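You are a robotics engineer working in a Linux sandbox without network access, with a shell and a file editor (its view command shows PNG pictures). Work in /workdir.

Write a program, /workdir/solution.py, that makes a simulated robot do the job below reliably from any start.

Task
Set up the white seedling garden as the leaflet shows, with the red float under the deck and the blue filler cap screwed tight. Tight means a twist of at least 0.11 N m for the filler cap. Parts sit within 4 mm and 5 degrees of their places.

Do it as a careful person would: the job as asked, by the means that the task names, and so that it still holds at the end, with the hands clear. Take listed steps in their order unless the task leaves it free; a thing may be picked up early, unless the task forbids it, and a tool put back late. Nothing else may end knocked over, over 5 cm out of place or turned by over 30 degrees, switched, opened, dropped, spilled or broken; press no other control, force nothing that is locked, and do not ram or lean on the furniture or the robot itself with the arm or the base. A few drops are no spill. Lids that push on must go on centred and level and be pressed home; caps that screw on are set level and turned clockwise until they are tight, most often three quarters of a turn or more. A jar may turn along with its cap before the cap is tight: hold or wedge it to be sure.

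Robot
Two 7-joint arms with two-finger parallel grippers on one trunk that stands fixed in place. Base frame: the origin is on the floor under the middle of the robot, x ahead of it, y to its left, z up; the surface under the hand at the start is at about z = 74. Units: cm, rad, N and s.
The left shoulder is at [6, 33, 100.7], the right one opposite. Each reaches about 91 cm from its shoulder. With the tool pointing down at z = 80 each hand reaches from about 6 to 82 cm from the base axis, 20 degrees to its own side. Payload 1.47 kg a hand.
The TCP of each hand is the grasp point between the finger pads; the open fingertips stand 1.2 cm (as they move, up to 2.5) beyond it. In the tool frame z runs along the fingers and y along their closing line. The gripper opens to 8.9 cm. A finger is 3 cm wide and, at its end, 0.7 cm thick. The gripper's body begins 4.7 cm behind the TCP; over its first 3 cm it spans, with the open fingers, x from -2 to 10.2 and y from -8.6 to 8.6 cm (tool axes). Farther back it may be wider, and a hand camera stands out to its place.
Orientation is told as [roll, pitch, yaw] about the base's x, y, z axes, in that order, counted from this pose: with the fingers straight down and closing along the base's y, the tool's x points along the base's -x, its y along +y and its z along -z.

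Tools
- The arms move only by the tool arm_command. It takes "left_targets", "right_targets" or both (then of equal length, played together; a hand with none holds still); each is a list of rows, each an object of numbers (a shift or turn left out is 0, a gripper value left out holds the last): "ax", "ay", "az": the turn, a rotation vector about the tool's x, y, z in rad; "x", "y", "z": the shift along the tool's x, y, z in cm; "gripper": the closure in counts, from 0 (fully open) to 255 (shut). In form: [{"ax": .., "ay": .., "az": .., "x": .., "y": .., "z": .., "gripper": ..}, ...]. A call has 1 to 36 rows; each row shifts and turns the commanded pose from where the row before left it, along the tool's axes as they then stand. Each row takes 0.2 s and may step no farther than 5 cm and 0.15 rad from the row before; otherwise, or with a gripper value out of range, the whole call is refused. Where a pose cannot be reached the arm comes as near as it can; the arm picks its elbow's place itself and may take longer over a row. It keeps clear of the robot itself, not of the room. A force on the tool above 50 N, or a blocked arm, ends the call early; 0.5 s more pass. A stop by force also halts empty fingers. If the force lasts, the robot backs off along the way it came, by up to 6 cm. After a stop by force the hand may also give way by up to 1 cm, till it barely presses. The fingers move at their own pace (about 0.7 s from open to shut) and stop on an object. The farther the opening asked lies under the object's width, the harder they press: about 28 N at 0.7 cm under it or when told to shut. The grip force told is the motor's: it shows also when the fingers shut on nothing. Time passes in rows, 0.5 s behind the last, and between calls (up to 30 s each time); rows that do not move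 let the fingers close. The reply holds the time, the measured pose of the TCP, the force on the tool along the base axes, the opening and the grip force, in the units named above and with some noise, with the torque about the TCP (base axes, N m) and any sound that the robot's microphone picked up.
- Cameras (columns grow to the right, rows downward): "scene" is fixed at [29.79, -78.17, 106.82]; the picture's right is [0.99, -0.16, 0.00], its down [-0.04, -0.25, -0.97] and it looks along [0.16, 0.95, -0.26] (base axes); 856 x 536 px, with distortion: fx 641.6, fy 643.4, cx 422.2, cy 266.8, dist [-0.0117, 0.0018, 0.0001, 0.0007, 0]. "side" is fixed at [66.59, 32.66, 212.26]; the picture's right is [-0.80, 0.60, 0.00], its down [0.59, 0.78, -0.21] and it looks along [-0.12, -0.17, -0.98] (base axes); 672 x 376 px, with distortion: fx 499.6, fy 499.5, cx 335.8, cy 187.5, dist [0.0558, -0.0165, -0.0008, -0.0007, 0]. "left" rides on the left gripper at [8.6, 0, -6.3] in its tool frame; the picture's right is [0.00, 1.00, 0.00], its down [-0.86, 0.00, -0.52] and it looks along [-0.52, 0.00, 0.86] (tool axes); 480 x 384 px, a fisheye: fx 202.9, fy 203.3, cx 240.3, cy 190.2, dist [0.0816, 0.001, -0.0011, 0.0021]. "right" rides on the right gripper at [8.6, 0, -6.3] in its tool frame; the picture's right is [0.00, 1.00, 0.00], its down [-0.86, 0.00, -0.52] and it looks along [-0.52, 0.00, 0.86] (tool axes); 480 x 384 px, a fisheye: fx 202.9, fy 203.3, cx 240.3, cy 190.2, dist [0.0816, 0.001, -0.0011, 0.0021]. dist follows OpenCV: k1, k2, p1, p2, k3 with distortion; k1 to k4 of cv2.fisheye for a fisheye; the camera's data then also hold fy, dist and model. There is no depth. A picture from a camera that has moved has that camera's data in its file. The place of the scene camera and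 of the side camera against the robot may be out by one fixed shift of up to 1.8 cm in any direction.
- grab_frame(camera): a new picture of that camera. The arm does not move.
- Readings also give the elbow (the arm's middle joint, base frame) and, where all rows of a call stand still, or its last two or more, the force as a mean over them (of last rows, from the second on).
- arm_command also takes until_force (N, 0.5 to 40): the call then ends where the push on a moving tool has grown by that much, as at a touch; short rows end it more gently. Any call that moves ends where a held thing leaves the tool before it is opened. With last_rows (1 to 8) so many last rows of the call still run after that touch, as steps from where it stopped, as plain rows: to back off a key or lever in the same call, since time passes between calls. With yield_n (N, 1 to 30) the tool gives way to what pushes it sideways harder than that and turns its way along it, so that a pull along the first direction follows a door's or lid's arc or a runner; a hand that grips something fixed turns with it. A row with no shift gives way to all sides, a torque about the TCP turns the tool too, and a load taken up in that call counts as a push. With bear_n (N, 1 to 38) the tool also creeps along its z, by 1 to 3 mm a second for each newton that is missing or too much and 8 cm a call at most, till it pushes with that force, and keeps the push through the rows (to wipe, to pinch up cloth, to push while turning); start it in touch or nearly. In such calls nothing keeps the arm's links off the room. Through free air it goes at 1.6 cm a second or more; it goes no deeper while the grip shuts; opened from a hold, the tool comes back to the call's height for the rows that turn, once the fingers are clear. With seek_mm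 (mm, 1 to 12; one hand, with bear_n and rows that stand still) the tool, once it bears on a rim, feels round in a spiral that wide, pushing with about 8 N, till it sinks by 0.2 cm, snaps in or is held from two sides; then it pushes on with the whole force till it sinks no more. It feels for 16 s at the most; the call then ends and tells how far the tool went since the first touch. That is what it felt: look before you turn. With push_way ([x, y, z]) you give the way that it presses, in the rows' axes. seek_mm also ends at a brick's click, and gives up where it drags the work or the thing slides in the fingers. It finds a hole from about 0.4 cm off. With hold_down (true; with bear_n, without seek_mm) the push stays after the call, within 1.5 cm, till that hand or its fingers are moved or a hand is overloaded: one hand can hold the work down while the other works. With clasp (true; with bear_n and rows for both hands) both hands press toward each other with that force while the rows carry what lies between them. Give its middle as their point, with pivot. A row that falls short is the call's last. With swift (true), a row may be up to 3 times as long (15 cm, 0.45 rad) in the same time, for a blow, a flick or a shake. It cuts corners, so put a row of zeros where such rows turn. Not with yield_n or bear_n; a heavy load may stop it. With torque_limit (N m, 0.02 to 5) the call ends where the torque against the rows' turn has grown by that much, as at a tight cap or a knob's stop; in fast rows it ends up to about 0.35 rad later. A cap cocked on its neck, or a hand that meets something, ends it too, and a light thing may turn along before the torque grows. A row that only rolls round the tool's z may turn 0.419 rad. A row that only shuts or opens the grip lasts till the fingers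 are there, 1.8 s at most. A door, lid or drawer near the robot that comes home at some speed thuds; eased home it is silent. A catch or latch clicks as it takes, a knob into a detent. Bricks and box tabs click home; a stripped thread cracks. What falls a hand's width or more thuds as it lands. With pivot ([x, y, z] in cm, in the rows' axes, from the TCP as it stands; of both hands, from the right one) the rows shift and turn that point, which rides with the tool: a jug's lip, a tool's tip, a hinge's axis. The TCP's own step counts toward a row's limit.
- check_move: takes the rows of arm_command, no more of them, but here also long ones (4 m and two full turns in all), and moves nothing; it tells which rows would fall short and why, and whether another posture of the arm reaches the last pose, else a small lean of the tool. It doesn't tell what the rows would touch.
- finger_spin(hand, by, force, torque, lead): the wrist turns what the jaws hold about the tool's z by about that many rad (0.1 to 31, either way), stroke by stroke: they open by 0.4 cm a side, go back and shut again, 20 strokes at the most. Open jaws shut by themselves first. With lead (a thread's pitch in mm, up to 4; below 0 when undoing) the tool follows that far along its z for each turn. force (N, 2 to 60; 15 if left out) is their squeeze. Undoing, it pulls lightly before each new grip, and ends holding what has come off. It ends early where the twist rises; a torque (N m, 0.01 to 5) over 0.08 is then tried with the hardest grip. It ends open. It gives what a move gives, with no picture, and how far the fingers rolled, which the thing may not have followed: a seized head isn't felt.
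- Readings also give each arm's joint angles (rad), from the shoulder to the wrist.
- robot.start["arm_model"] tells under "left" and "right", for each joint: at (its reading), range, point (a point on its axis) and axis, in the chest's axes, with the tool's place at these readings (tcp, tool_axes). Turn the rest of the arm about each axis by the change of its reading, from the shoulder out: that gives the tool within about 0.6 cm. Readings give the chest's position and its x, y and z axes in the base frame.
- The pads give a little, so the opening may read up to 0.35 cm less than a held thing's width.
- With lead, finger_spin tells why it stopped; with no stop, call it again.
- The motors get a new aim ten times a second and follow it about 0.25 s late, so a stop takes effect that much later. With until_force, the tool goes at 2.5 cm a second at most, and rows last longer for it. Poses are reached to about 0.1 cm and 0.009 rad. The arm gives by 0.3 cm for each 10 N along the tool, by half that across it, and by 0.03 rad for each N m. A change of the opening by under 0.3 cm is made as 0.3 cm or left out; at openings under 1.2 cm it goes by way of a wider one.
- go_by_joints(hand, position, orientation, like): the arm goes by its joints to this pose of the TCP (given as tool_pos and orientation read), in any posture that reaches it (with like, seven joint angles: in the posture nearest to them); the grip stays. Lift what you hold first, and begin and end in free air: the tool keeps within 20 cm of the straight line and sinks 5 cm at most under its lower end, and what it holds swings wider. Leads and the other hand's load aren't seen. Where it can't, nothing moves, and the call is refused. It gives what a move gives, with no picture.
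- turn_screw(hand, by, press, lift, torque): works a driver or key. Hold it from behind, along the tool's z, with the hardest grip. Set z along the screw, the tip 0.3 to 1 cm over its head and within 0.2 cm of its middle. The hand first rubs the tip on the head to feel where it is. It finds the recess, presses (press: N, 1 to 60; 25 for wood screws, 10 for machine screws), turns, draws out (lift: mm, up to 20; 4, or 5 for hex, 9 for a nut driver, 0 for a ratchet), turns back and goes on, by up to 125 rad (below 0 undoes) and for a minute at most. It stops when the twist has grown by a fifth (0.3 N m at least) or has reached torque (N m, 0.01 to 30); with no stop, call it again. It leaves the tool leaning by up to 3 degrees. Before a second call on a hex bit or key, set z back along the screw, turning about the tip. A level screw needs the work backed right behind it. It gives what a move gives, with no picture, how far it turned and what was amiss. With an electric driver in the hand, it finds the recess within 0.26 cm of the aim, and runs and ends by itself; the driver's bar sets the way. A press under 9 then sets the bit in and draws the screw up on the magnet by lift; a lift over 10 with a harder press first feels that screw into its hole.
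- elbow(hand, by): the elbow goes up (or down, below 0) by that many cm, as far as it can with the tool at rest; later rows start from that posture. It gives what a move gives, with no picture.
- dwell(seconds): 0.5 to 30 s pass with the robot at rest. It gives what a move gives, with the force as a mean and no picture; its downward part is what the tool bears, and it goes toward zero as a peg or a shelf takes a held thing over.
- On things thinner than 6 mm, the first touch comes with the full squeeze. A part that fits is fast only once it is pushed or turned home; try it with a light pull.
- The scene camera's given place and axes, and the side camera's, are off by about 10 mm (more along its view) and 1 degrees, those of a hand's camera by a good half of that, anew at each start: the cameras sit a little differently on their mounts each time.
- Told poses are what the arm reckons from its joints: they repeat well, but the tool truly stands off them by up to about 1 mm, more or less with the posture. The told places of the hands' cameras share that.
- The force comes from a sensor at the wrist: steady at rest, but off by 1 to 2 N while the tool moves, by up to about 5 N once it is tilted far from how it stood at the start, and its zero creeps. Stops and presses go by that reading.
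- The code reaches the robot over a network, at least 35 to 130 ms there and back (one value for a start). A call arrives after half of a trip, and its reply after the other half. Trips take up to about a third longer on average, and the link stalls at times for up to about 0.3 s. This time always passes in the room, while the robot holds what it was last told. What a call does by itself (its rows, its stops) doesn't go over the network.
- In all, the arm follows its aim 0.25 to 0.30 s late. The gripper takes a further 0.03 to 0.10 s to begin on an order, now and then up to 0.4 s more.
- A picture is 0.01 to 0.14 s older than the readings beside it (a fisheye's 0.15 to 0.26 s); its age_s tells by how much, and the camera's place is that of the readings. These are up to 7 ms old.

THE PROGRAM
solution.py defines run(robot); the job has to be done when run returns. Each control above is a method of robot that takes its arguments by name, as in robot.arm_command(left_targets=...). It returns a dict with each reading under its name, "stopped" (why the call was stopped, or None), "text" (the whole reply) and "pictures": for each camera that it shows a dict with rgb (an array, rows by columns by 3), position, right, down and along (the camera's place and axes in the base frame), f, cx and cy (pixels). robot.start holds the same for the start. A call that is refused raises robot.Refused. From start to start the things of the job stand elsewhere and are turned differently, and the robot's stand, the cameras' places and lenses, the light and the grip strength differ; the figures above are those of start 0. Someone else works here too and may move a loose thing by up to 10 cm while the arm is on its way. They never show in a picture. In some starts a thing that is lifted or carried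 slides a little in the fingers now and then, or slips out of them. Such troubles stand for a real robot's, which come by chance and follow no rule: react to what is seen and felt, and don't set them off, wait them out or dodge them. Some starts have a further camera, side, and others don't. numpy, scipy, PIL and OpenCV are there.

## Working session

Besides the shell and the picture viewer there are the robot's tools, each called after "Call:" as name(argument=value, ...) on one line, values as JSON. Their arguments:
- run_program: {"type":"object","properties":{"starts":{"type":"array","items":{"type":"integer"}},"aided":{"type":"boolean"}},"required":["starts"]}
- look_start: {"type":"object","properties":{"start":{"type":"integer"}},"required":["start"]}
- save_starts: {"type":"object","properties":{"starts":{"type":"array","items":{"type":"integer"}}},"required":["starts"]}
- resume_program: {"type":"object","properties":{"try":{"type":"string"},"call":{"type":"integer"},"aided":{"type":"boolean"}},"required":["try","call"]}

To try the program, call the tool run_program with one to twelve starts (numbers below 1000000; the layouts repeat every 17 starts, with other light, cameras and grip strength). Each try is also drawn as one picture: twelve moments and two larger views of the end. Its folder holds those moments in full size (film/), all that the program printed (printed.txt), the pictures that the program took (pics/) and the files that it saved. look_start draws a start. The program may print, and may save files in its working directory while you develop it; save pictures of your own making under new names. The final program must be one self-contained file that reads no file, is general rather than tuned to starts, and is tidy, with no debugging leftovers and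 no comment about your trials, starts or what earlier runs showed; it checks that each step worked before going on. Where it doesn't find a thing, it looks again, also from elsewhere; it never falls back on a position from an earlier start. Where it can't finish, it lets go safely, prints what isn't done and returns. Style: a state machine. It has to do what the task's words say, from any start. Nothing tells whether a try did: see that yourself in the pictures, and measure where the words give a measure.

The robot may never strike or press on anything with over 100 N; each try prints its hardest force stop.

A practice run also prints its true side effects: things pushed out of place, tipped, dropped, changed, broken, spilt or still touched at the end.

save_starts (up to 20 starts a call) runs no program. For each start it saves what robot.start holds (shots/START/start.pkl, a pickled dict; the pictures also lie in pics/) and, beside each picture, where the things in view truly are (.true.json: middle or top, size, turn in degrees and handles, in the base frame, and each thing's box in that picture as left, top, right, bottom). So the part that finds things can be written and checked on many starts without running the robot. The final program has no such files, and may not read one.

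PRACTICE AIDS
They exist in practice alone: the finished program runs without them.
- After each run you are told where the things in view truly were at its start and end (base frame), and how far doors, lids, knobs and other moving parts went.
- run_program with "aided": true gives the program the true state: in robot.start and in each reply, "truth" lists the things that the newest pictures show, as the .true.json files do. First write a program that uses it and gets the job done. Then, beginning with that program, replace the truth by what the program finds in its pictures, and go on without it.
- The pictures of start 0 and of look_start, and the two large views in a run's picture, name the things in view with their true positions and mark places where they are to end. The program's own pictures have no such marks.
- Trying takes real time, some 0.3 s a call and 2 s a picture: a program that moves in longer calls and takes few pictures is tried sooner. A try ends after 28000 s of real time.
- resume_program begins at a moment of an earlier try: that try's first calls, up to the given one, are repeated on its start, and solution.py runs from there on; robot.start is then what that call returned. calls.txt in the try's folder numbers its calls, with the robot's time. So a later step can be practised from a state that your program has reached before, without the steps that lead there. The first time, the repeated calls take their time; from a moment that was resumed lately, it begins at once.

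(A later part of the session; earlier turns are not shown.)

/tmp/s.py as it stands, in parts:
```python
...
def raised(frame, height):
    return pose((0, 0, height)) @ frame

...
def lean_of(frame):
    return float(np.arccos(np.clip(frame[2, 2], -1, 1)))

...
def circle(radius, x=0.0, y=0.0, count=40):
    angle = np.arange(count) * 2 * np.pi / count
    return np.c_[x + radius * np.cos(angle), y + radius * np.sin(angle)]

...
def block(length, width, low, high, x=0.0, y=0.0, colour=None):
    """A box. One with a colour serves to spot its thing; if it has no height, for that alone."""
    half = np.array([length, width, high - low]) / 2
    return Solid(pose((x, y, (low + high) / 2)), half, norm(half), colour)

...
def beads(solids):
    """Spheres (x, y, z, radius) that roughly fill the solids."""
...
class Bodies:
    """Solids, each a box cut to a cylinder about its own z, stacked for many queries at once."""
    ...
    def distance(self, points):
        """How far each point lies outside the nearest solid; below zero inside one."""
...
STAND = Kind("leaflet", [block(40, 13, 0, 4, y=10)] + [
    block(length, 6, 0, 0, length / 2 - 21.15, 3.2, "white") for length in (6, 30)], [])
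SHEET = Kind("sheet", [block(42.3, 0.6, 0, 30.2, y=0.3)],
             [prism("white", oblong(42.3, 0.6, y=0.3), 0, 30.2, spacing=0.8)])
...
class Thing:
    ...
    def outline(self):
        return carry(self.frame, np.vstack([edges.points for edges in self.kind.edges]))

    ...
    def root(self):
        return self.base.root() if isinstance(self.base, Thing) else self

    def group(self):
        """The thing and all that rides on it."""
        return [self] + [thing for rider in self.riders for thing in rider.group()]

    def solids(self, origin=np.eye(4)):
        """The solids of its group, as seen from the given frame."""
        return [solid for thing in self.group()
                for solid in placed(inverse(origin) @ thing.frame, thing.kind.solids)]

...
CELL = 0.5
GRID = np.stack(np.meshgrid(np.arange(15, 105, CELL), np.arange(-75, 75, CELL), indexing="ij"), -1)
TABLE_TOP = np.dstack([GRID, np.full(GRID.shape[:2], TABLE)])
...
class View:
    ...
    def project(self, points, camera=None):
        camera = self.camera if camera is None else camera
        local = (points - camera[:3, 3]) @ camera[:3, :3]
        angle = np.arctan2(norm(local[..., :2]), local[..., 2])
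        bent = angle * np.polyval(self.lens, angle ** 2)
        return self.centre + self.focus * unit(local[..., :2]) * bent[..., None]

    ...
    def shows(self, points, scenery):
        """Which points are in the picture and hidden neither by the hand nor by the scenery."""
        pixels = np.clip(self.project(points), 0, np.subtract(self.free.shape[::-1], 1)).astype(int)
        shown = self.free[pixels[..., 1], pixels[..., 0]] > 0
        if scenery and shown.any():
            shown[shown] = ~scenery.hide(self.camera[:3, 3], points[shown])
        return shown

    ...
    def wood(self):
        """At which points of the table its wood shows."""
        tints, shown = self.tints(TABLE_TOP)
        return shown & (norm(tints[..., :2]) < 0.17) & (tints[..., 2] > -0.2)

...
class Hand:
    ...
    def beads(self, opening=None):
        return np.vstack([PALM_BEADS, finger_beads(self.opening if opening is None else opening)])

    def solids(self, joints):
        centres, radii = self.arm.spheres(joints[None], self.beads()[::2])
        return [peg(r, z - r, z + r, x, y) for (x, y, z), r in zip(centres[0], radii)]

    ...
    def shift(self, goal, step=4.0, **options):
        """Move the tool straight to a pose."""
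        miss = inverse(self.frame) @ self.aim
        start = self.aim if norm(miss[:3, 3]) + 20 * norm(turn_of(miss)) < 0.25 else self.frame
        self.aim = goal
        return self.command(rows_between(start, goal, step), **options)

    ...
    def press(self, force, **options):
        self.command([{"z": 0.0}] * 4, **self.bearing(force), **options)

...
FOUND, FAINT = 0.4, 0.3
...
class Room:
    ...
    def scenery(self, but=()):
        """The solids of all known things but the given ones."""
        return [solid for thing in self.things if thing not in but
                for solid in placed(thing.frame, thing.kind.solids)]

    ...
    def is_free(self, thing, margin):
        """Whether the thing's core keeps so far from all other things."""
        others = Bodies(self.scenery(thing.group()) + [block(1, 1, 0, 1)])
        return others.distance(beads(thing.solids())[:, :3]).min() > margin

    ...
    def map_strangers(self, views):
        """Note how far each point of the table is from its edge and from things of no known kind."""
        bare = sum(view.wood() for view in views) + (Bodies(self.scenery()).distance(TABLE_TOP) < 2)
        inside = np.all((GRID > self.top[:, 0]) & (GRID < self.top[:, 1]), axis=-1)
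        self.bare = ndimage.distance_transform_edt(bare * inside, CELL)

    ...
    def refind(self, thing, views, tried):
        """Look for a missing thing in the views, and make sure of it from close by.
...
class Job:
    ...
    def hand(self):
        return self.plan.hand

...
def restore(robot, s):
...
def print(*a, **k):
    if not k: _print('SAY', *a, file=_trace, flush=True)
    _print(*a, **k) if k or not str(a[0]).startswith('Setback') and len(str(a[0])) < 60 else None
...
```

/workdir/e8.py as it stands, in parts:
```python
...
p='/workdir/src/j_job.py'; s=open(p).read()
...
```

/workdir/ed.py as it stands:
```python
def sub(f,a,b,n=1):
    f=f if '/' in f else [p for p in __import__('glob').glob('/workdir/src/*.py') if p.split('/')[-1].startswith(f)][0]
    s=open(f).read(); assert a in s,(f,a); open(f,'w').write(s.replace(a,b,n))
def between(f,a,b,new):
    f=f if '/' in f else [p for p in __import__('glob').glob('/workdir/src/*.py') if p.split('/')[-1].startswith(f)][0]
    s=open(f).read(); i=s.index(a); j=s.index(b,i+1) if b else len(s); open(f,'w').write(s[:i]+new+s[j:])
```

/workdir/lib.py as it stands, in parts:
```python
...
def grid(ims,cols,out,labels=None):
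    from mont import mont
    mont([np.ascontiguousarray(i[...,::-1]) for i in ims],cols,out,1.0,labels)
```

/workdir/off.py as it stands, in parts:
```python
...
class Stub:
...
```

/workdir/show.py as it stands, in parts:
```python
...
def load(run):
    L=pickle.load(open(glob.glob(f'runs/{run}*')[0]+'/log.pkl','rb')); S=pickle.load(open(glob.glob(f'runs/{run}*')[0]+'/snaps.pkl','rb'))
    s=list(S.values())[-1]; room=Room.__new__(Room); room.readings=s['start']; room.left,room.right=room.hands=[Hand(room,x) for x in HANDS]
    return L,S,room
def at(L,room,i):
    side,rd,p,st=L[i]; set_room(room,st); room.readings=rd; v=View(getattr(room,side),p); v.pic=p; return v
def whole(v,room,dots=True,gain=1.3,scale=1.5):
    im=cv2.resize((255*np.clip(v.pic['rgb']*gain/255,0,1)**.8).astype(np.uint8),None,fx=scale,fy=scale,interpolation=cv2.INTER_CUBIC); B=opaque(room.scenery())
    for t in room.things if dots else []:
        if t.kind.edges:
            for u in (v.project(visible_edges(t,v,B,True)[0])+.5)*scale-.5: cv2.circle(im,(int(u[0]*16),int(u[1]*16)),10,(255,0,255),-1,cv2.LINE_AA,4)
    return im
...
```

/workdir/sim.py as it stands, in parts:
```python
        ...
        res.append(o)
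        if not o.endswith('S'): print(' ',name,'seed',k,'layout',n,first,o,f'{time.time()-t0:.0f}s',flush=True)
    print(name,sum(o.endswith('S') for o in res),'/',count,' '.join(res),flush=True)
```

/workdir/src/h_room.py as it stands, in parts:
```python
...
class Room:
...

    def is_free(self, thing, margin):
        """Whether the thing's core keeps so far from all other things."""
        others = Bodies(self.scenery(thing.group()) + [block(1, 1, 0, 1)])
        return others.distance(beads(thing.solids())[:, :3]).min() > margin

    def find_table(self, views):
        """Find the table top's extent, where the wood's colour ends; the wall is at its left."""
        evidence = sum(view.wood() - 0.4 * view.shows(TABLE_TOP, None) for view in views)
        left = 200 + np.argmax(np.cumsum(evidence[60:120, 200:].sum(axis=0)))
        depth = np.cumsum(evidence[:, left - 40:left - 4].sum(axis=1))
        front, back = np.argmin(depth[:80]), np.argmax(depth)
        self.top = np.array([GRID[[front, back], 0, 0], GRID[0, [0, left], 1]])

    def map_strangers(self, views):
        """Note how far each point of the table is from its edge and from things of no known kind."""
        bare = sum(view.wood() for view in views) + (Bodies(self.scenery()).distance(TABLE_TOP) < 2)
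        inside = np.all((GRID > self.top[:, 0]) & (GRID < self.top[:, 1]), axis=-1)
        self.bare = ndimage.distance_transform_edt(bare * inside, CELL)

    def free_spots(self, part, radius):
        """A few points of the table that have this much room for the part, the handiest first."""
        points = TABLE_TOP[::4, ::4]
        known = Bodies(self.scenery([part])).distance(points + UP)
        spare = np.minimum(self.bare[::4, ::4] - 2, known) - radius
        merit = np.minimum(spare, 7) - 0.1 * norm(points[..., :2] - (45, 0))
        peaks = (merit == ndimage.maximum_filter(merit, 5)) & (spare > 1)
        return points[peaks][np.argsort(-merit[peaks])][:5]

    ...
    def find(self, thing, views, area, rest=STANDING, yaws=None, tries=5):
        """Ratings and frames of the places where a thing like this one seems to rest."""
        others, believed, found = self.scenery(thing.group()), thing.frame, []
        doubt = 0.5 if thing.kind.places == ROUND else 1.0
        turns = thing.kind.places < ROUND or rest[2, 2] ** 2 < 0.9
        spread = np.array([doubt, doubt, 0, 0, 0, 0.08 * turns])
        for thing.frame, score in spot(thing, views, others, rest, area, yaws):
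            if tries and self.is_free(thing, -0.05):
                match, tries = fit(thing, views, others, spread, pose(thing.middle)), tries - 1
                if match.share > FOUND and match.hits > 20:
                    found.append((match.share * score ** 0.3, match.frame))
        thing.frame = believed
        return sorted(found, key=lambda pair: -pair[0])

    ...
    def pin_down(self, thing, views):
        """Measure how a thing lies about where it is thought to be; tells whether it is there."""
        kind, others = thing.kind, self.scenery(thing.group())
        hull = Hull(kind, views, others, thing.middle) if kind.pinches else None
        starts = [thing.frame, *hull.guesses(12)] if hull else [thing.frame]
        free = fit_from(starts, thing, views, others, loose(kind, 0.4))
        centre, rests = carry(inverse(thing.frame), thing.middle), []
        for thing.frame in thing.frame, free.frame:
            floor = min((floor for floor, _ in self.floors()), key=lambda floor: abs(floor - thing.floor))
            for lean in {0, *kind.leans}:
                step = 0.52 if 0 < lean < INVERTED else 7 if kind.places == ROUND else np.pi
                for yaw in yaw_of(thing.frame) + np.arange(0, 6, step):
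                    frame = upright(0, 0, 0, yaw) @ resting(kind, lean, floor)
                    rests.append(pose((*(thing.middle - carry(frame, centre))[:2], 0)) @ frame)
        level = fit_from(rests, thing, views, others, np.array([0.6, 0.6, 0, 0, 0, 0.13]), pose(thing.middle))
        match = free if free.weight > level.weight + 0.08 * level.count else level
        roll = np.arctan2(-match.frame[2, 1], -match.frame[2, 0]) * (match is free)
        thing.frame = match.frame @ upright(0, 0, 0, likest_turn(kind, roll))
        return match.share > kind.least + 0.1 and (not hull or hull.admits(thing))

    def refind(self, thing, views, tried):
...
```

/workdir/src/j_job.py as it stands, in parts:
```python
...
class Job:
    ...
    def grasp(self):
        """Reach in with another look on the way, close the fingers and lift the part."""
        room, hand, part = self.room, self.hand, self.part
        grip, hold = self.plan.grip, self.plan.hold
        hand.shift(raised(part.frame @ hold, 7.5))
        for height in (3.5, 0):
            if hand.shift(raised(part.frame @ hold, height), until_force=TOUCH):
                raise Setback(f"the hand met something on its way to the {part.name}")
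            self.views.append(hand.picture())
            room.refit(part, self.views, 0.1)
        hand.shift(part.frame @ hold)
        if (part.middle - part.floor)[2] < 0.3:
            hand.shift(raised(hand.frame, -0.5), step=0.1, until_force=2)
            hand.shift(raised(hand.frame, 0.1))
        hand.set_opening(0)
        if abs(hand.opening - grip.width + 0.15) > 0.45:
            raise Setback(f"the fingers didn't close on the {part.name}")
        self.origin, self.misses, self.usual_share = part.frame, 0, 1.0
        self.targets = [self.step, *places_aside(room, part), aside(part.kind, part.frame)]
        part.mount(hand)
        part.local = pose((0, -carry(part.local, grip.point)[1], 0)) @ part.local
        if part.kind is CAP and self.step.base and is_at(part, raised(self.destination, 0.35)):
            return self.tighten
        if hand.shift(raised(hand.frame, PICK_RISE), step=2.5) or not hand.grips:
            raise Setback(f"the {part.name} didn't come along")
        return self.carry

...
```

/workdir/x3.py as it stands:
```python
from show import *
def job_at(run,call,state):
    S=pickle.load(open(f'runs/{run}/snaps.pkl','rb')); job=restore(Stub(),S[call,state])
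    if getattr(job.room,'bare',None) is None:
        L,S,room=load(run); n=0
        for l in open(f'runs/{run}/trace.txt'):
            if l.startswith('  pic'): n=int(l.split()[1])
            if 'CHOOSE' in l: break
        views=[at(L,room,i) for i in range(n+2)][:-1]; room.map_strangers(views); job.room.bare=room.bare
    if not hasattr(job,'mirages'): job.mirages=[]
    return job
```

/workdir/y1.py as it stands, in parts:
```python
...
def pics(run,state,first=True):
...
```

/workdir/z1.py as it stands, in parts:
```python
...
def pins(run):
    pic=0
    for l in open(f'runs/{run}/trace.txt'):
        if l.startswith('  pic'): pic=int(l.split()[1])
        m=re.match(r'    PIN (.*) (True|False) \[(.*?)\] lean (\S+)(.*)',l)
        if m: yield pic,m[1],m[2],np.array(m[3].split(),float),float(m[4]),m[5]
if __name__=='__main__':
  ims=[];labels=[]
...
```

```bash
cd /workdir && cat > a1.py <<'E'
from z1 import *
def survey_views(run,L,room):
    n=0
    for l in open(f'runs/{run}/trace.txt'):
        if l.startswith('  pic'): n=int(l.split()[1])
        if 'CHOOSE' in l: break
    return [at(L,room,i) for i in range(n+2)][:-1]
if __name__=='__main__':
  for run in sys.argv[1:]:
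    run=run.replace('_','_start'); L,S,room=load(run); views=survey_views(run,L,room)
    leaf=[t for t in room.things if t.kind in (STAND,SHEET)]
    B=Bodies(room.scenery(leaf)); wood=sum(v.wood() for v in views); shown=sum(v.shows(TABLE_TOP,B) for v in views)
    share=np.where(B.distance(TABLE_TOP)<2,1,wood/np.maximum(shown,1))
    for pic,name,ok,mid,lean,e in pins(run):
        c=((mid[:2]-GRID[0,0])/CELL)[:,None]
        f=lambda m: ndimage.map_coordinates(m.astype(float),c,order=1)[0]
        if ok=='True' or e: print(run[-3:],pic,name,ok,mid,lean,'wood',round(f(wood),1),'shown',round(f(shown),1),'share',round(f(share),2),e)
E
python3 a1.py 035_137 035_138 035_139 035_140 035_141 035_142 035_143 035_144 034_12{5,6,7,8,9} 034_13{0,1,2,3,4,5,6}
```

```text
137 34 green marker True [54.31 -9.6  74.14] 1.57 wood 0.6 shown 11.5 share 0.06   e [0.  0.2 0. ]
137 59 green marker True [ 49.93 -16.47  74.14] 1.57 wood 0.0 shown 2.1 share 1.0   e [0. 0. 0.]
137 73 green marker True [ 53.88 -31.    74.14] 1.57 wood 9.0 shown 9.0 share 1.0   e [-0.   0.1  0. ]
137 86 green marker True [ 49.17 -27.04  74.14] 1.57 wood 3.8 shown 5.1 share 1.0   e [-0.   0.2  0. ]
137 101 post True [ 75.97 -71.94  74.68] 1.57 wood 1.0 shown 4.9 share 0.2  
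137 116 post False [74.87 -9.26 74.68] 1.57 wood 4.0 shown 4.0 share 1.0  
137 119 post False [ 79.67 -19.81  88.9 ] 0.0 wood 0.0 shown 6.0 share 0.0  
137 125 post True [51.12 -7.64 74.68] 1.57 wood 0.0 shown 0.0 share 1.0  
137 149 lamp bar True [ 77.39 -63.99  74.62] 0.01 wood 0.0 shown 3.0 share 0.0  
137 158 lamp bar True [ 46.49 -11.97  75.31] 0.01 wood 14.0 shown 15.0 share 1.0  
137 174 lamp bar True [ 77.41 -59.95  74.57] 0.01 wood 0.8 shown 3.4 share 0.29  
137 183 lamp bar True [ 46.83 -11.1   75.32] 0.02 wood 13.3 shown 15.0 share 0.91  
138 34 green marker True [59.46 -7.48 74.14] 1.57 wood 4.0 shown 6.0 share 0.7   e [-0.  -0.2  0. ]
138 59 green marker True [53.5  -7.69 74.14] 1.57 wood 3.8 shown 14.0 share 1.0   e [-0.  -0.2 -0.1]
138 76 post False [ 80.01 -72.37  75.18] 1.56 wood 2.0 shown 4.0 share 0.49  
138 79 post False [ 80.7  -54.24  74.8 ] 1.56 wood 0.9 shown 5.0 share 0.18  
138 85 post True [ 80.73 -66.11  74.68] 1.57 wood 0.0 shown 5.0 share 0.0  
138 94 post False [ 98.02 -42.45  74.68] 1.57 wood 0.0 shown 4.0 share 0.0  
138 94 post False [100.92 -42.22  74.68] 1.57 wood 0.0 shown 3.0 share 0.0  
138 98 post False [ 78.3  -68.59  85.41] 1.24 wood 4.0 shown 4.0 share 1.0  
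138 101 post False [ 78.31 -26.37  74.68] 1.57 wood 2.0 shown 2.0 share 1.0  
138 107 post False [ 79.96 -13.35  74.05] 1.58 wood 3.8 shown 3.8 share 1.0  
138 110 post False [ 63.88 -10.49  81.08] 1.57 wood 0.0 shown 2.9 share 1.0  
138 116 post True [82.23 -3.16 74.68] 1.57 wood 0.0 shown 4.0 share 0.0  
138 122 post True [81.75 -7.65 74.68] 1.57 wood 0.0 shown 4.0 share 0.0  
138 128 post False [ 80.85 -16.83  74.68] 1.57 wood 0.0 shown 3.5 share 0.0  
138 131 post False [69.65  5.55 88.9 ] 0.0 wood 0.0 shown 0.0 share 1.0   e [ 0.1 -0.1  3.4]
138 135 post False [ 80.16 -73.67  74.68] 1.57 wood 0.7 shown 4.0 share 0.17  
138 138 post False [ 64.14 -11.74  81.08] 1.57 wood 0.0 shown 0.0 share 1.0  
138 140 post False [ 89.05 -44.33  74.27] 0.32 wood 0.0 shown 6.0 share 0.0  
138 143 post False [ 79.5  -13.58  74.68] 1.57 wood 2.2 shown 2.0 share 1.08  
138 147 post True [ 80.64 -70.24  74.67] 1.56 wood 0.0 shown 4.0 share 0.0  
138 154 post False [ 72.24 -10.05  81.08] 1.57 wood 0.0 shown 0.0 share 1.0  
138 154 post False [ 94.3  -43.94  74.68] 1.57 wood 0.0 shown 5.0 share 0.01  
138 157 post False [106.35 -33.76  81.08] 1.57 wood 0.0 shown 0.0 share 0.0  
138 157 post True [101.1  -44.39  74.68] 1.57 wood 0.0 shown 4.0 share 0.0  
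138 161 post False [ 80.91 -74.11  74.4 ] 1.55 wood 0.0 shown 4.0 share 0.0  
138 164 post False [ 79.54 -13.51  74.68] 1.57 wood 2.2 shown 2.2 share 1.01  
138 169 post False [69.66  5.56 88.9 ] 0.0 wood 0.0 shown 0.0 share 1.0   e [ 0.2 -0.1  3.4]
138 169 post False [100.22 -39.18  85.96] 1.98 wood 0.0 shown 4.0 share 0.0  
138 172 post True [101.25 -53.68  74.68] 1.57 wood 1.0 shown 5.0 share 0.2  
138 176 post False [ 80.38 -73.85  74.68] 1.57 wood 0.2 shown 4.0 share 0.06  
138 179 post False [ 80.93 -16.29  74.68] 1.57 wood 0.1 shown 4.0 share 0.01  
138 185 post True [69.55  5.61 88.9 ] 0.0 wood 0.0 shown 0.0 share 1.0   e [ 0.1 -0.1  3.4]
138 188 post False [64.14 -9.9  81.08] 1.57 wood 0.0 shown 0.0 share 1.0  
138 192 post True [101.32 -53.6   74.68] 1.57 wood 1.0 shown 5.0 share 0.2  
138 203 lamp bar True [58.09 -7.65 75.8 ] 0.0 wood 1.4 shown 2.4 share 1.0  
138 235 lamp bar True [53.57 -6.61 75.8 ] 0.0 wood 1.9 shown 13.7 share 1.0  
138 263 lamp bar True [53.48 -6.78 75.8 ] 0.0 wood 2.8 shown 14.0 share 1.0  
139 40 purple marker True [ 62.52 -26.97  74.14] 1.57 wood 9.0 shown 9.0 share 1.0   e [ 0.  -0.1  0. ]
139 70 post False [69.7   9.57 88.9 ] 0.0 wood 0.1 shown 0.0 share 1.0  
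139 73 post True [ 80.92 -53.44  74.68] 1.57 wood 0.0 shown 4.1 share 0.01  
139 79 post True [ 80.95 -46.58  74.68] 1.57 wood 1.2 shown 5.0 share 0.24  
139 82 post False [110.55 -16.92  74.68] 1.57 wood 0.0 shown 0.0 share 0.0  
139 85 post False [79.06 -0.06 81.08] 1.57 wood 0.0 shown 2.2 share 0.0  
139 88 post False [100.94 -48.42  74.68] 1.57 wood 1.0 shown 5.0 share 0.2  
139 91 post False [62.69 -7.05 81.08] 1.57 wood 0.0 shown 0.0 share 1.0  
139 94 post True [ 81.02 -71.58  74.68] 1.57 wood 0.0 shown 3.8 share 0.0  
139 101 post False [78.28  7.01 74.68] 1.57 wood 2.0 shown 2.0 share 1.0  
139 105 post False [80.19 10.69 74.68] 1.57 wood 0.0 shown 5.0 share 0.0  
139 108 post True [101.56 -46.66  74.68] 1.57 wood 2.0 shown 5.0 share 0.4  
139 111 post False [ 92.71 -25.24  82.5 ] 0.0 wood 0.0 shown 5.0 share 0.0  
139 114 post False [61.2  -6.84 81.08] 1.57 wood 0.2 shown 12.2 share 1.0  
139 120 post True [ 80.86 -69.94  74.68] 1.57 wood 0.0 shown 3.2 share 0.0  
139 127 post False [78.42  9.05 74.68] 1.57 wood 3.1 shown 4.0 share 0.79  
139 131 post False [78.71 11.2  74.68] 1.57 wood 5.0 shown 5.0 share 1.0  
139 135 post True [ 80.62 -75.75  74.68] 1.57 wood 0.0 shown 0.0 share 0.0  
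139 146 lamp bar False [79.47 51.58 75.8 ] 0.0 wood 0.8 shown 4.0 share 0.21  
139 146 lamp bar True [ 96.92 -37.94  75.8 ] 0.0 wood 1.4 shown 5.0 share 0.28  
139 152 lamp bar True [ 82.39 -55.85  74.55] 0.01 wood 0.0 shown 4.2 share 0.0  
139 159 lamp bar True [80.63 -4.63 74.56] 0.02 wood 0.0 shown 4.0 share 0.0  
139 162 lamp bar True [ 97.29 -38.27  75.8 ] 0.0 wood 0.7 shown 5.0 share 0.15  
139 166 lamp bar True [ 82.31 -50.87  74.68] 0.01 wood 0.0 shown 5.0 share 0.0  
139 172 lamp bar True [80.97 -0.47 74.52] 0.02 wood 0.0 shown 4.0 share 0.0  
139 177 lamp bar False [66.26 -7.46 82.2 ] 0.0 wood 0.0 shown 0.0 share 1.0  
139 180 lamp bar False [ 65.99 -10.3   82.2 ] 0.0 wood 0.0 shown 0.0 share 1.0  
139 184 lamp bar True [ 81.23 -67.3   75.8 ] 0.0 wood 0.5 shown 3.0 share 0.18  
140 35 green marker False [ 79.26 -66.25  74.14] 1.57 wood 0.0 shown 3.0 share 0.0  
140 38 green marker True [ 54.43 -17.34  75.76] 1.51 wood 6.6 shown 0.0 share 1.0   e [ 0.1 -0.  -0.4]
140 58 green marker False [57.47  2.12 77.48] 1.51 wood 1.2 shown 10.0 share 1.0  
140 61 green marker False [ 60.46 -54.18  74.14] 1.57 wood 0.0 shown 4.0 share 0.0  
140 68 green marker False [ 77.18 -66.88  77.34] 0.47 wood 0.0 shown 3.0 share 0.0  
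140 71 green marker False [ 37.74 -35.29  76.3 ] 0.0 wood 0.0 shown 6.0 share 0.0  
140 77 green marker False [ 46.64 -47.25  74.13] 1.57 wood 0.0 shown 3.1 share 0.0  
140 89 green marker False [ 78.42 -52.65  74.14] 1.57 wood 0.2 shown 3.0 share 0.07  
140 101 post True [ 76.03 -41.49  74.68] 1.57 wood 2.9 shown 5.9 share 0.5  
140 113 post True [ 76.06 -61.39  74.68] 1.57 wood 0.0 shown 3.3 share 0.0  
140 119 post True [ 76.05 -36.4   74.68] 1.57 wood 1.7 shown 6.0 share 0.29  
140 125 post False [66.75  0.56 88.42] 1.51 wood 0.0 shown 0.0 share 1.0  
140 128 post False [61.13  4.8  81.08] 1.57 wood 0.0 shown 0.0 share 1.0  
140 134 post True [61.32 19.85 88.9 ] 0.0 wood 0.0 shown 0.0 share 1.0   e [0.  0.1 3.4]
140 137 post False [58.39  3.91 81.15] 1.61 wood 0.0 shown 0.0 share 1.0  
140 141 post True [ 89.92 -29.46  82.5 ] 0.0 wood 0.0 shown 5.0 share 0.0  
140 144 post True [ 76.02 -50.5   74.68] 1.57 wood 3.0 shown 6.0 share 0.5  
140 150 post False [ 59.66 -12.55  88.9 ] 0.0 wood 6.2 shown 9.2 share 1.0  
140 153 post False [ 79.59 -61.41  82.14] 1.64 wood 0.0 shown 5.0 share 0.0  
140 159 post True [61.32 19.81 88.9 ] 0.0 wood 0.0 shown 0.0 share 1.0   e [0.  0.  3.4]
140 162 post False [58.33  3.26 81.08] 1.57 wood 0.0 shown 0.0 share 1.0  
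140 168 post False [57.61  6.11 81.74] 1.58 wood 0.0 shown 0.0 share 1.0  
140 168 post False [ 85.92 -19.62  74.68] 1.57 wood 3.4 shown 7.0 share 0.48  
140 171 post False [95.97 28.82 74.68] 1.57 wood 2.0 shown 6.0 share 0.33  
140 175 post False [86.11 22.69 74.68] 1.57 wood 0.0 shown 6.0 share 0.0  
140 178 post False [ 86.97 -20.23  80.61] 0.33 wood 4.0 shown 7.0 share 0.57  
140 181 post False [58.63 -2.71 74.68] 1.57 wood 0.0 shown 0.0 share 1.0  
140 184 post False [ 96.36 -35.42  74.68] 1.57 wood 0.9 shown 5.0 share 0.18  
140 187 post False [57.56  9.37 81.38] 1.57 wood 0.0 shown 0.0 share 1.0  
140 193 post True [77.16 -7.43 74.68] 1.57 wood 0.0 shown 6.0 share 0.0  
140 199 post True [ 76.06 -57.84  74.68] 1.57 wood 0.9 shown 4.4 share 0.21  
140 205 post True [ 76.03 -45.7   74.68] 1.57 wood 0.0 shown 4.3 share 0.0  
140 216 lamp bar False [70.9  60.08 75.8 ] 0.0 wood 3.0 shown 3.0 share 1.0  
140 219 lamp bar False [74.38 60.03 75.8 ] 0.0 wood 3.9 shown 4.0 share 0.98  
140 225 lamp bar True [ 77.55 -45.52  74.45] 0.02 wood 0.0 shown 7.0 share 0.0  
140 231 lamp bar True [ 77.42 -52.09  74.67] 0.02 wood 2.0 shown 3.8 share 0.57  
140 237 lamp bar False [43.51 58.31 75.8 ] 0.0 wood 3.0 shown 3.0 share 1.0  
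140 240 lamp bar True [79.35 11.66 74.55] 0.01 wood 0.0 shown 5.0 share 0.0  
140 244 lamp bar True [ 92.8  -28.41  75.64] 0.05 wood 0.2 shown 4.0 share 0.05  
140 247 lamp bar True [60.32 16.29 82.02] 0.07 wood 0.0 shown 0.0 share 1.0  
140 263 lamp bar False [71.7 60.1 75.8] 0.0 wood 3.0 shown 3.0 share 1.0  
140 266 lamp bar True [67.04 11.42 81.22] 0.01 wood 0.0 shown 0.0 share 1.0  
141 46 yellow marker True [ 56.69 -21.01  74.14] 1.57 wood 5.0 shown 5.4 share 0.94   e [-0.   0.1  0. ]
141 59 yellow marker True [ 52.06 -19.8   74.14] 1.57 wood 6.2 shown 6.9 share 1.0   e [ 0.1  0.1 -0.1]
141 82 post True [ 80.95 -53.43  74.68] 1.57 wood 2.1 shown 5.0 share 0.42  
141 88 post False [78.78 10.75 74.68] 1.57 wood 4.0 shown 4.0 share 1.0  
141 91 post True [ 80.95 -43.99  74.68] 1.57 wood 0.2 shown 5.9 share 0.04  
141 97 post False [60.57 -1.12 81.08] 1.57 wood 0.9 shown 14.0 share 1.0  
141 100 post False [62.17 -4.96 81.08] 1.57 wood 0.6 shown 0.0 share 1.0  
141 106 post False [65.59 14.8  88.9 ] 0.0 wood 0.0 shown 0.0 share 1.0  
141 107 post True [ 80.58 -74.5   74.68] 1.57 wood 0.8 shown 3.0 share 0.28  
141 112 post True [ 80.95 -48.48  74.68] 1.57 wood 0.2 shown 3.9 share 0.06  
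141 118 post False [60.98 -7.31 81.08] 1.57 wood 0.1 shown 11.0 share 1.0  
141 121 post False [ 61.63 -14.74  81.08] 1.57 wood 5.7 shown 9.4 share 1.0  
141 127 post False [62.22 -1.45 81.08] 1.57 wood 0.0 shown 0.0 share 1.0  
141 130 post False [65.66 14.77 88.9 ] 0.0 wood 0.0 shown 0.0 share 1.0  
141 136 post True [ 80.91 -60.06  74.68] 1.57 wood 0.2 shown 4.0 share 0.05  
141 142 post False [78.84  9.19 74.68] 1.57 wood 4.0 shown 4.0 share 1.0  
141 145 post False [ 68.88 -10.3   81.08] 1.57 wood 0.0 shown 0.0 share 1.0  
141 151 post False [65.59 14.75 82.5 ] 0.0 wood 0.0 shown 0.0 share 1.0  
141 151 post True [106.46 -51.45  74.68] 1.57 wood 0.0 shown 0.0 share 0.0  
141 162 lamp bar True [51.54  1.17 74.18] 0.04 wood 0.1 shown 11.8 share 1.0  
141 165 float False [ 66.05 -38.36  75.2 ] 1.57 wood 1.1 shown 5.6 share 0.22  
141 168 float False [ 65.7  -38.28  75.2 ] 1.57 wood 1.8 shown 5.5 share 0.32  
141 171 net cup False [31.12 11.93 77.21] 0.0 wood 1.0 shown 14.0 share 0.07  
141 174 net cup False [70.11 22.92 77.21] 0.0 wood 0.0 shown 0.0 share 1.0   e [-0.1  0.1  0. ]
141 179 net cup False [83.48 -6.48 76.28] 1.31 wood 0.0 shown 7.0 share 0.0  
141 182 net cup False [ 51.04 -11.48  76.28] 1.31 wood 1.0 shown 11.9 share 1.0  
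141 188 net cup True [44.1  34.62 77.21] 0.0 wood 8.8 shown 8.8 share 1.0   e [-0.1  0.   0. ]
141 190 net cup False [83.43 -7.09 76.28] 1.31 wood 0.0 shown 7.0 share 0.0  
141 198 net cup False [ 83.95 -13.38  77.21] 0.0 wood 0.0 shown 8.0 share 0.0  
141 205 net cup False [44.07 34.64 77.21] 0.0 wood 8.8 shown 8.8 share 1.0   e [-0.1  0.  -0. ]
141 211 net cup False [100.71  57.08  76.28] 1.31 wood 1.7 shown 4.0 share 0.42  
142 40 purple marker True [67.09 -6.32 76.3 ] 0.0 wood 0.9 shown 11.8 share 1.0   e [-0.1  0.1  0. ]
142 52 purple marker False [ 83.68 -71.83  86.61] 1.11 wood 3.0 shown 3.0 share 1.0  
142 58 purple marker False [59.17 55.05 86.25] 0.51 wood 5.0 shown 5.0 share 1.0  
142 58 purple marker False [102.14 -28.51  74.14] 1.57 wood 0.0 shown 5.0 share 0.0  
142 64 purple marker False [ 71.49 -34.98  75.65] 1.76 wood 0.0 shown 6.0 share 0.0  
142 73 purple marker False [58.97  8.9  74.14] 1.57 wood 12.7 shown 16.0 share 0.99  
142 76 purple marker False [67.15 -6.34 76.3 ] 0.0 wood 0.9 shown 11.7 share 1.0   e [-0.   0.1  0. ]
142 85 purple marker False [ 47.04 -20.64  75.58] 0.43 wood 0.7 shown 7.3 share 1.0  
142 92 post True [ 85.76 -61.29  74.68] 1.57 wood 0.0 shown 4.0 share 0.0  
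142 108 post False [84.34 -8.29 74.68] 1.57 wood 2.0 shown 2.0 share 1.0  
142 111 post False [84.77 -7.16 81.08] 1.57 wood 2.5 shown 3.1 share 0.87  
142 117 post True [ 54.21 -31.14  74.68] 1.57 wood 8.0 shown 8.8 share 0.92  
142 125 post True [ 54.22 -31.14  74.68] 1.57 wood 8.0 shown 8.9 share 0.91  
142 140 post True [48.7   1.13 82.5 ] 0.0 wood 0.0 shown 0.0 share 1.0  
142 157 lamp bar True [64.11  5.05 75.8 ] 0.0 wood 0.0 shown 3.2 share 1.0  
143 25 deck True [ 31.54 -17.7   74.75] 0.0 wood 0.0 shown 0.0 share 1.0   e [-0.2  0.  -0. ]
143 44 green marker True [ 27.27 -49.93  76.55] 1.03 wood 0.9 shown 8.0 share 0.11  
143 53 green marker True [ 28.12 -49.88  75.41] 0.37 wood 0.6 shown 7.8 share 0.07  
143 60 green marker True [ 28.06 -49.93  75.2 ] 0.34 wood 0.8 shown 7.9 share 0.09  
143 67 green marker True [ 28.06 -49.91  75.22] 0.3 wood 0.7 shown 7.9 share 0.09  
143 75 green marker True [ 28.07 -49.94  75.18] 0.29 wood 0.8 shown 7.9 share 0.09  
143 82 green marker True [ 28.06 -49.94  75.18] 0.28 wood 0.8 shown 7.9 share 0.1  
143 93 post True [38.51 10.41 74.68] 1.57 wood 7.8 shown 7.8 share 1.0  
143 127 lamp bar False [ 52.61 -10.05  96.2 ] 0.04 wood 0.0 shown 0.0 share 1.0  
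143 129 lamp bar True [49.03 -9.64 82.76] 0.01 wood 0.0 shown 0.0 share 1.0  
143 132 plug False [67.77 28.4  77.77] 0.0 wood 0.0 shown 0.0 share 1.0   e [-0.1  0.1  0. ]
143 135 plug True [76.41 18.65 77.77] 0.0 wood 0.0 shown 0.0 share 1.0   e [-0.1  0.   0. ]
144 34 green marker False [ 42.63 -45.23  76.33] 1.65 wood 0.0 shown 4.1 share 0.0  
144 37 green marker False [57.21 -0.83 74.13] 1.57 wood 0.0 shown 5.2 share 1.0   e [0.  0.2 0. ]
144 43 green marker True [ 42.11 -45.01  75.15] 0.53 wood 0.0 shown 4.0 share 0.0  
144 51 green marker True [ 42.26 -44.59  75.35] 0.43 wood 0.0 shown 4.8 share 0.0  
144 59 green marker True [ 41.6  -44.32  76.48] 2.7 wood 0.0 shown 5.0 share 0.0  
144 77 green marker False [ 42.21 -44.94  75.21] 0.57 wood 0.0 shown 4.1 share 0.0  
144 80 green marker False [58.98 -7.84 77.62] 1.6 wood 0.0 shown 12.0 share 1.0  
144 86 green marker False [58.93 -8.28 77.87] 0.46 wood 0.0 shown 11.4 share 1.0  
144 89 green marker False [ 65.24 -64.05  74.14] 1.57 wood 0.0 shown 5.6 share 0.0  
144 95 green marker False [57.18 -0.95 74.14] 1.57 wood 0.0 shown 5.3 share 1.0   e [-0.  0.  0.]
144 102 green marker False [58.94 -9.01 76.3 ] 0.0 wood 0.0 shown 11.0 share 1.0  
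144 105 green marker False [ 84.64 -44.93  80.41] 1.22 wood 0.0 shown 7.9 share 0.0  
144 114 green marker False [ 51.49 -57.1   74.14] 1.57 wood 0.0 shown 4.0 share 0.0  
144 115 green marker False [ 78.57 -67.25  86.06] 0.84 wood 5.0 shown 5.0 share 1.0  
144 121 green marker False [ 46.84 -57.11  74.14] 1.57 wood 0.0 shown 3.0 share 0.0  
144 134 post True [ 80.9  -71.36  74.68] 1.57 wood 0.1 shown 5.0 share 0.03  
144 141 post True [ 80.9  -64.34  74.68] 1.57 wood 0.6 shown 5.0 share 0.12  
144 146 post False [ 82.31 -22.85  74.68] 1.57 wood 0.0 shown 6.0 share 0.0  
144 149 post True [ 66.09 -26.79  82.5 ] 0.0 wood 4.5 shown 4.9 share 0.91   e [-0.1  0.2  0. ]
144 170 lamp bar True [50.98 -2.14 75.8 ] 0.0 wood 14.1 shown 14.1 share 1.0  
125 42 cap True [ 62.64 -10.96  74.89] 0.0 wood 9.5 shown 10.7 share 0.91  
125 85 plug True [74.37  6.48 85.39] 0.01 wood 0.0 shown 0.0 share 1.0   e [-0.  -0.  -0.1]
125 103 plug False [74.03  0.37 81.95] 1.49 wood 0.0 shown 0.0 share 1.0   e [-0.4 -3.2  2.2]
125 109 plug False [73.43  4.85 81.81] 3.14 wood 0.0 shown 0.0 share 1.0   e [-1.1  0.2  3.3]
125 115 plug False [65.43  2.46 75.55] 1.49 wood 2.1 shown 8.6 share 0.25  
125 128 plug False [65.8  -2.15 74.4 ] 1.46 wood 3.4 shown 10.4 share 0.73  
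125 131 plug False [65.98 -0.55 74.19] 1.47 wood 2.0 shown 10.9 share 0.97  
125 136 plug False [71.46 -1.86 81.95] 1.49 wood 0.0 shown 0.0 share 1.0  
126 24 float True [ 48.39 -10.18  75.41] 1.71 wood 0.0 shown 0.0 share 1.0   e [ 0.1  0.  -0.1]
126 33 float False [ 51.28 -48.71  74.86] 1.71 wood 0.0 shown 6.0 share 0.0  
126 36 float False [ 51.62 -48.62  74.86] 1.71 wood 0.0 shown 6.2 share 0.0  
126 39 deck True [ 23.75 -14.28  74.75] 0.0 wood 0.5 shown 4.0 share 1.0   e [0.1 0.  0. ]
126 42 lamp bar True [ 28.63 -11.2   75.8 ] 0.0 wood 0.0 shown 0.0 share 1.0  
126 48 float False [ 32.45 -10.34  75.41] 1.71 wood 0.0 shown 0.0 share 1.0   e [-0.2 -0.  -0.1]
126 53 float False [ 32.66 -10.35  75.75] 1.57 wood 0.0 shown 0.0 share 1.0   e [ 0.1 -0.1  0.2]
126 56 float False [ 52.82 -49.32  75.75] 1.57 wood 0.0 shown 7.0 share 0.0  
126 62 float False [ 32.56 -10.29  75.41] 1.71 wood 0.0 shown 0.0 share 1.0   e [-0.  -0.  -0.1]
126 68 float True [ 32.32 -10.65  74.86] 1.71 wood 0.0 shown 0.0 share 1.0   e [-0.3 -0.4 -0.6]
126 76 float False [ 50.28 -48.41  75.2 ] 1.57 wood 0.7 shown 6.0 share 0.12  
126 79 float False [ 50.03 -48.5   74.86] 1.71 wood 0.0 shown 6.0 share 0.0  
126 85 float False [ 32.44 -10.33  75.41] 1.71 wood 0.0 shown 0.0 share 1.0   e [-0.1 -0.  -0.1]
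126 90 float False [30.92 -6.77 73.03] 2.67 wood 14.5 shown 0.0 share 1.0  
126 96 float False [ 32.54 -10.31  75.41] 1.71 wood 0.0 shown 0.0 share 1.0   e [ 0.  -0.  -0.1]
126 102 float True [ 32.29 -10.66  74.86] 1.71 wood 0.0 shown 0.0 share 1.0   e [-0.2 -0.4 -0.6]
126 110 float False [ 49.96 -51.22  75.2 ] 1.57 wood 0.4 shown 5.9 share 0.07  
126 113 float False [ 50.21 -48.32  75.2 ] 1.57 wood 1.4 shown 6.0 share 0.24  
126 119 float False [ 32.35 -10.3   75.41] 1.71 wood 0.0 shown 0.0 share 1.0   e [-0.2 -0.  -0.1]
126 124 float False [ 32.59 -10.35  75.75] 1.57 wood 0.0 shown 0.0 share 1.0   e [ 0.1 -0.1  0.2]
126 130 float False [ 32.47 -10.27  75.41] 1.71 wood 0.0 shown 0.0 share 1.0   e [-0.   0.  -0.1]
126 136 float True [ 32.23 -10.63  74.86] 1.71 wood 0.0 shown 0.0 share 1.0   e [-0.3 -0.3 -0.6]
126 144 float False [ 50.28 -48.45  75.2 ] 1.57 wood 0.4 shown 6.0 share 0.07  
126 147 float False [ 50.11 -48.46  74.86] 1.71 wood 0.3 shown 6.0 share 0.05  
126 153 float False [ 32.31 -10.29  75.41] 1.71 wood 0.0 shown 0.0 share 1.0   e [-0.1 -0.1 -0.1]
126 158 float False [ 32.55 -10.32  75.75] 1.57 wood 0.0 shown 0.0 share 1.0   e [ 0.2 -0.1  0.2]
126 164 float False [ 32.42 -10.27  75.41] 1.71 wood 0.0 shown 0.0 share 1.0   e [ 0.  -0.1 -0.1]
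126 170 float True [ 32.18 -10.61  74.86] 1.71 wood 0.0 shown 0.0 share 1.0   e [-0.2 -0.4 -0.6]
127 24 float False [ 66.72 -43.67  74.86] 1.71 wood 0.3 shown 4.1 share 0.06  
127 27 float True [ 53.48 -18.62  80.89] 0.01 wood 0.0 shown 0.0 share 1.0   e [ 0.1 -0.  -0.1]
127 54 cap True [ 58.09 -23.5   74.89] 0.0 wood 9.2 shown 11.0 share 1.0  
127 125 dome True [74.9  27.56 76.25] 0.0 wood 7.0 shown 7.7 share 1.0   e [ 0.1 -0.   0. ]
128 24 float True [ 39.01 -19.5   78.64] 0.0 wood 0.0 shown 0.0 share 1.0   e [ 0. -0.  0.]
128 50 cap True [ 34.96 -33.52  74.89] 0.0 wood 11.0 shown 11.0 share 1.0  
128 152 post True [63.07 -9.13 74.68] 1.57 wood 0.1 shown 2.0 share 1.0  
129 24 float True [ 44.41 -35.1   74.86] 1.71 wood 10.0 shown 10.0 share 1.0   e [-0.1 -0.  -0. ]
129 33 float True [ 37.4  -44.45  74.86] 1.71 wood 4.9 shown 5.2 share 0.95   e [-0.1  0.  -0. ]
129 42 float True [ 38.76 -40.27  78.09] 0.0 wood 0.0 shown 0.0 share 1.0   e [-0.1 -0.1  0. ]
129 147 green marker True [ 54.29 -30.59  76.3 ] 0.0 wood 8.0 shown 8.0 share 1.0   e [-0.1 -0.1 -0. ]
130 24 float True [ 43.73 -19.63  75.2 ] 1.57 wood 12.0 shown 12.0 share 1.0   e [-0.1  0.1  0. ]
130 33 float True [ 47.75 -23.53  78.09] 0.0 wood 0.0 shown 0.0 share 1.0   e [ 0.1 -0.  -0. ]
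130 164 lamp bar True [53.79  6.5  75.2 ] 0.07 wood 6.4 shown 12.8 share 1.0  
131 41 cap True [ 73.98 -23.59  74.89] 0.0 wood 1.0 shown 1.0 share 1.0  
132 42 cap True [ 71.4  -11.93  81.69] 2.96 wood 0.0 shown 0.0 share 1.0  
132 51 cap True [48.59  4.86 75.76] 1.57 wood 16.0 shown 0.0 share 1.0  
132 60 cap True [48.33  2.9  75.76] 1.57 wood 15.7 shown 0.0 share 1.0  
132 69 cap True [48.71  2.84 75.76] 1.57 wood 16.0 shown 0.0 share 1.0  
132 78 cap True [48.67  2.78 75.76] 1.57 wood 16.0 shown 0.0 share 1.0  
132 87 cap True [48.58  2.93 75.76] 1.57 wood 16.0 shown 0.0 share 1.0  
133 24 float True [ 48.7  -31.89  74.86] 1.71 wood 7.9 shown 9.9 share 0.8   e [-0.1  0.1 -0. ]
133 33 float True [ 46.55 -41.93  74.86] 1.71 wood 8.0 shown 8.2 share 0.98   e [-0.1  0.1  0.1]
133 42 float True [ 46.58 -41.83  74.86] 1.71 wood 8.0 shown 8.4 share 0.96   e [-0.1  0.2  0.1]
133 51 float True [ 46.54 -41.98  74.86] 1.71 wood 8.0 shown 8.1 share 0.99   e [-0.1  0.1  0.1]
133 60 float True [ 46.56 -41.94  74.86] 1.71 wood 8.0 shown 8.2 share 0.98   e [-0.   0.1  0.1]
133 69 float True [ 46.52 -41.96  74.86] 1.71 wood 8.0 shown 8.1 share 0.99   e [-0.1  0.1  0.1]
134 33 deck True [45.24 -5.12 74.75] 0.0 wood 14.3 shown 0.0 share 1.0   e [-0.1  0.1 -0. ]
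134 122 green marker True [ 60.44 -17.99  76.3 ] 0.0 wood 4.3 shown 10.1 share 0.42   e [-0.1  0.  -0. ]
134 167 lamp bar True [55.95 -5.98 75.8 ] 0.0 wood 0.0 shown 0.1 share 1.0  
135 127 yellow marker False [ 41.16 -47.62  75.08] 1.54 wood 0.6 shown 5.0 share 0.11  
135 130 yellow marker False [ 41.15 -47.6   75.06] 1.56 wood 0.5 shown 5.0 share 0.11  
135 136 yellow marker False [ 48.1  -36.85  74.14] 1.57 wood 4.8 shown 0.0 share 1.0  
135 139 yellow marker False [ 41.14 -47.55  75.15] 1.55 wood 0.5 shown 5.0 share 0.11  
135 144 yellow marker False [ 54.22 -27.78  74.63] 1.68 wood 4.6 shown 6.1 share 1.0   e [-0.2  0.2  0.5]
135 151 yellow marker False [ 41.15 -47.65  75.08] 1.59 wood 0.5 shown 5.0 share 0.1  
135 157 yellow marker False [ 41.16 -47.95  75.15] 1.57 wood 0.4 shown 5.0 share 0.07  
135 163 yellow marker False [ 54.55 -27.94  74.14] 1.57 wood 6.1 shown 7.0 share 1.0   e [0.1 0.1 0. ]
136 56 net cup True [56.05 -2.19 78.64] 0.04 wood 0.0 shown 0.0 share 1.0  
136 64 net cup True [57.28 26.16 77.08] 0.0 wood 0.0 shown 0.0 share 1.0   e [-0.   0.1  0. ]
136 72 net cup True [51.89 27.01 76.24] 1.31 wood 6.9 shown 5.8 share 1.0   e [ 0.1  0.  -0. ]
136 81 net cup True [33.12 -1.07 77.08] 0.0 wood 14.0 shown 0.0 share 1.0   e [0. 0. 0.]
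```

```bash
cd /workdir && python3 - <<'E'
from ed import *
between('h','    def map_strangers','    def free_spots','''    def map_strangers(self, views):
        """Note how far each point of the table is from its edge and from things not of the job."""
        parts = Bodies(self.scenery([thing for thing in self.things if thing.root().kind is STAND]))
        wooden = sum(view.wood() - 0.35 * view.shows(TABLE_TOP, parts) for view in views) > 0
        inside = np.all((GRID > self.top[:, 0]) & (GRID < self.top[:, 1]), axis=-1)
        bare = inside & (wooden | (parts.distance(TABLE_TOP) < 3))
        self.bare = ndimage.distance_transform_edt(bare, CELL)

''')
between('h','    def is_free','    def find_table','''    def is_free(self, thing, margin):
        """Whether the thing's core keeps so far from all other things.

        A part that has gone astray isn't taken for something that has been there all along.
        """
        if self.missing.get(thing):
            cells = (thing.outline[:, :2] - GRID[0, 0]) / CELL
            if np.mean(ndimage.map_coordinates(self.bare, cells.T, order=0) == 0) > 0.3:
                return False
        others = Bodies(self.scenery(thing.group()) + [block(1, 1, 0, 1)])
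        return others.distance(beads(thing.solids())[:, :3]).min() > margin

''')
sub('h','''                if match.share > FOUND and match.hits > 20:
''','''                thing.frame = match.frame
                if match.share > FOUND and match.hits > 20 and self.is_free(thing, -0.3):
''')
sub('j','''            hand.shift(raised(hand.frame, -0.5), step=0.1, until_force=2)
            hand.shift(raised(hand.frame, 0.1))
''','''            hand.press(5)
''')
E
cat > a2.py <<'E'
"""a2.py run_start:call ... replay the guesses of a search's first looks"""
from a1 import *
from x3 import *
ims=[];labels=[]
for a in sys.argv[1:]:
    run,call,*o=a.split(':'); run=run.replace('_','_start'); L,S,room0=load(run); sv=survey_views(run,L,room0); room0.map_strangers(sv)
    job=restore(Stub(),S[int(call),'search']); room=job.room; room.bare=room0.bare
    T=open(f'runs/{run}/trace.txt').read().split(f'[{call}] SEARCH')[1].split('\n'); pics=[]
    for l in T:
        if l.startswith('  pic'): pics.append(int(l.split()[1]))
        elif pics and l.startswith('    '): break
    views=[at(L,room0,i) for i in pics]; thing=list(room.missing)[0]; G=[]
    def pin(t,v): G.append(t.frame); return False
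    room.pin_down=pin; room.look=lambda *a:[]; tried=[]; t0=time.time()
    room.refind(thing,views,tried); room.refind(thing,views,tried)
    print(a,thing.name,f'{time.time()-t0:.0f}s',[f'{p.round(1)} {lean_of(g):.1f}' for p,g in zip(tried,G)])
    v=views[int(o[0]) if o else 1 if len(views)>1 else 0]; im=whole(v,room,False)
    for k,(p,thing.frame) in enumerate(zip(tried,G)):
        for u in (v.project(thing.outline[::9])+.5)*1.5-.5: cv2.circle(im,(int(u[0]),int(u[1])),1,[(255,0,255),(0,255,255),(0,255,0),(0,0,255)][k],-1)
    ims.append(im[:480,100:620]); labels.append(a)
lib.grid(ims,3,'v/a.png',labels)
E
for s in 137 138 139 140 141 142 143 144; do echo $s $(awk '/HOOK drop/{n=$3} /SEARCH/{if(n){printf "%s:%s ",n,$1; n=""}}' runs/035_start$s/trace.txt); done
```

```text
137 green:[111] post:[413] lamp:[611]
138 green:[116] post:[322] lamp:[753]
139 purple:[142] post:[291] lamp:[559]
140 green:[111] post:[368] lamp:[756]
141 yellow:[171] post:[353] lamp:[622]
142 purple:[144] post:[350] lamp:[623]
143 green:[144] post:[329] lamp:[492]
144 green:[111] post:[497] lamp:[632]
```

```bash
cd /workdir && python3 a2.py 035_137:413 035_138:322 035_139:291 035_140:368 035_141:353 035_142:350 035_144:497 035_139:559 035_140:756
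```

```text
035_137:413 post 3s ['[ 65.5 -39.3  84.8] 0.0', '[ 74.6 -64.2  74.7] 1.6', '[ 57.2 -24.2  81.1] 1.6', '[ 62.9 -11.4  88.9] 0.0']
035_138:322 post 3s ['[68.2  6.3 86.9] 0.1', '[ 64.  -38.2  84.7] 0.1', '[ 64.  -10.6  81.1] 1.6', '[ 79.  -53.2  74.7] 1.6']
035_139:291 post 3s ['[ 66.1 -22.8  86. ] 0.1', '[63.5 -1.2 81.1] 1.6', '[77.2 21.8 82.5] 0.0', '[61.5 -6.3 81.1] 1.6']
035_140:368 post 3s ['[38.5 22.5 84. ] 0.0', '[ 80.5 -38.5  84. ] 0.0', '[76.9 -7.  76.2] 1.6', '[76.9  2.5 76.2] 1.6']
035_141:353 post 4s ['[61.4  3.8 81.1] 1.6', '[67.1 10.9 88.9] 0.0', '[ 79.4 -74.5  76.2] 1.6', '[ 79.4 -63.   76.2] 1.6']
035_142:350 post 3s ['[ 54.1 -30.9  74.7] 1.6', '[74.5 10.2 88.9] 0.0', '[ 84.1 -58.5  76.2] 1.6', '[82.9 10.9 76.2] 1.6']
035_144:497 post 3s ['[ 64.9 -23.1  84.6] 0.0', '[64.5  8.7 88.9] 0.0', '[59.8 -5.4 81.1] 1.6', '[ 59.6 -19.5  81.1] 1.6']
035_139:559 lamp bar 1s []
035_140:756 lamp bar 1s []
```

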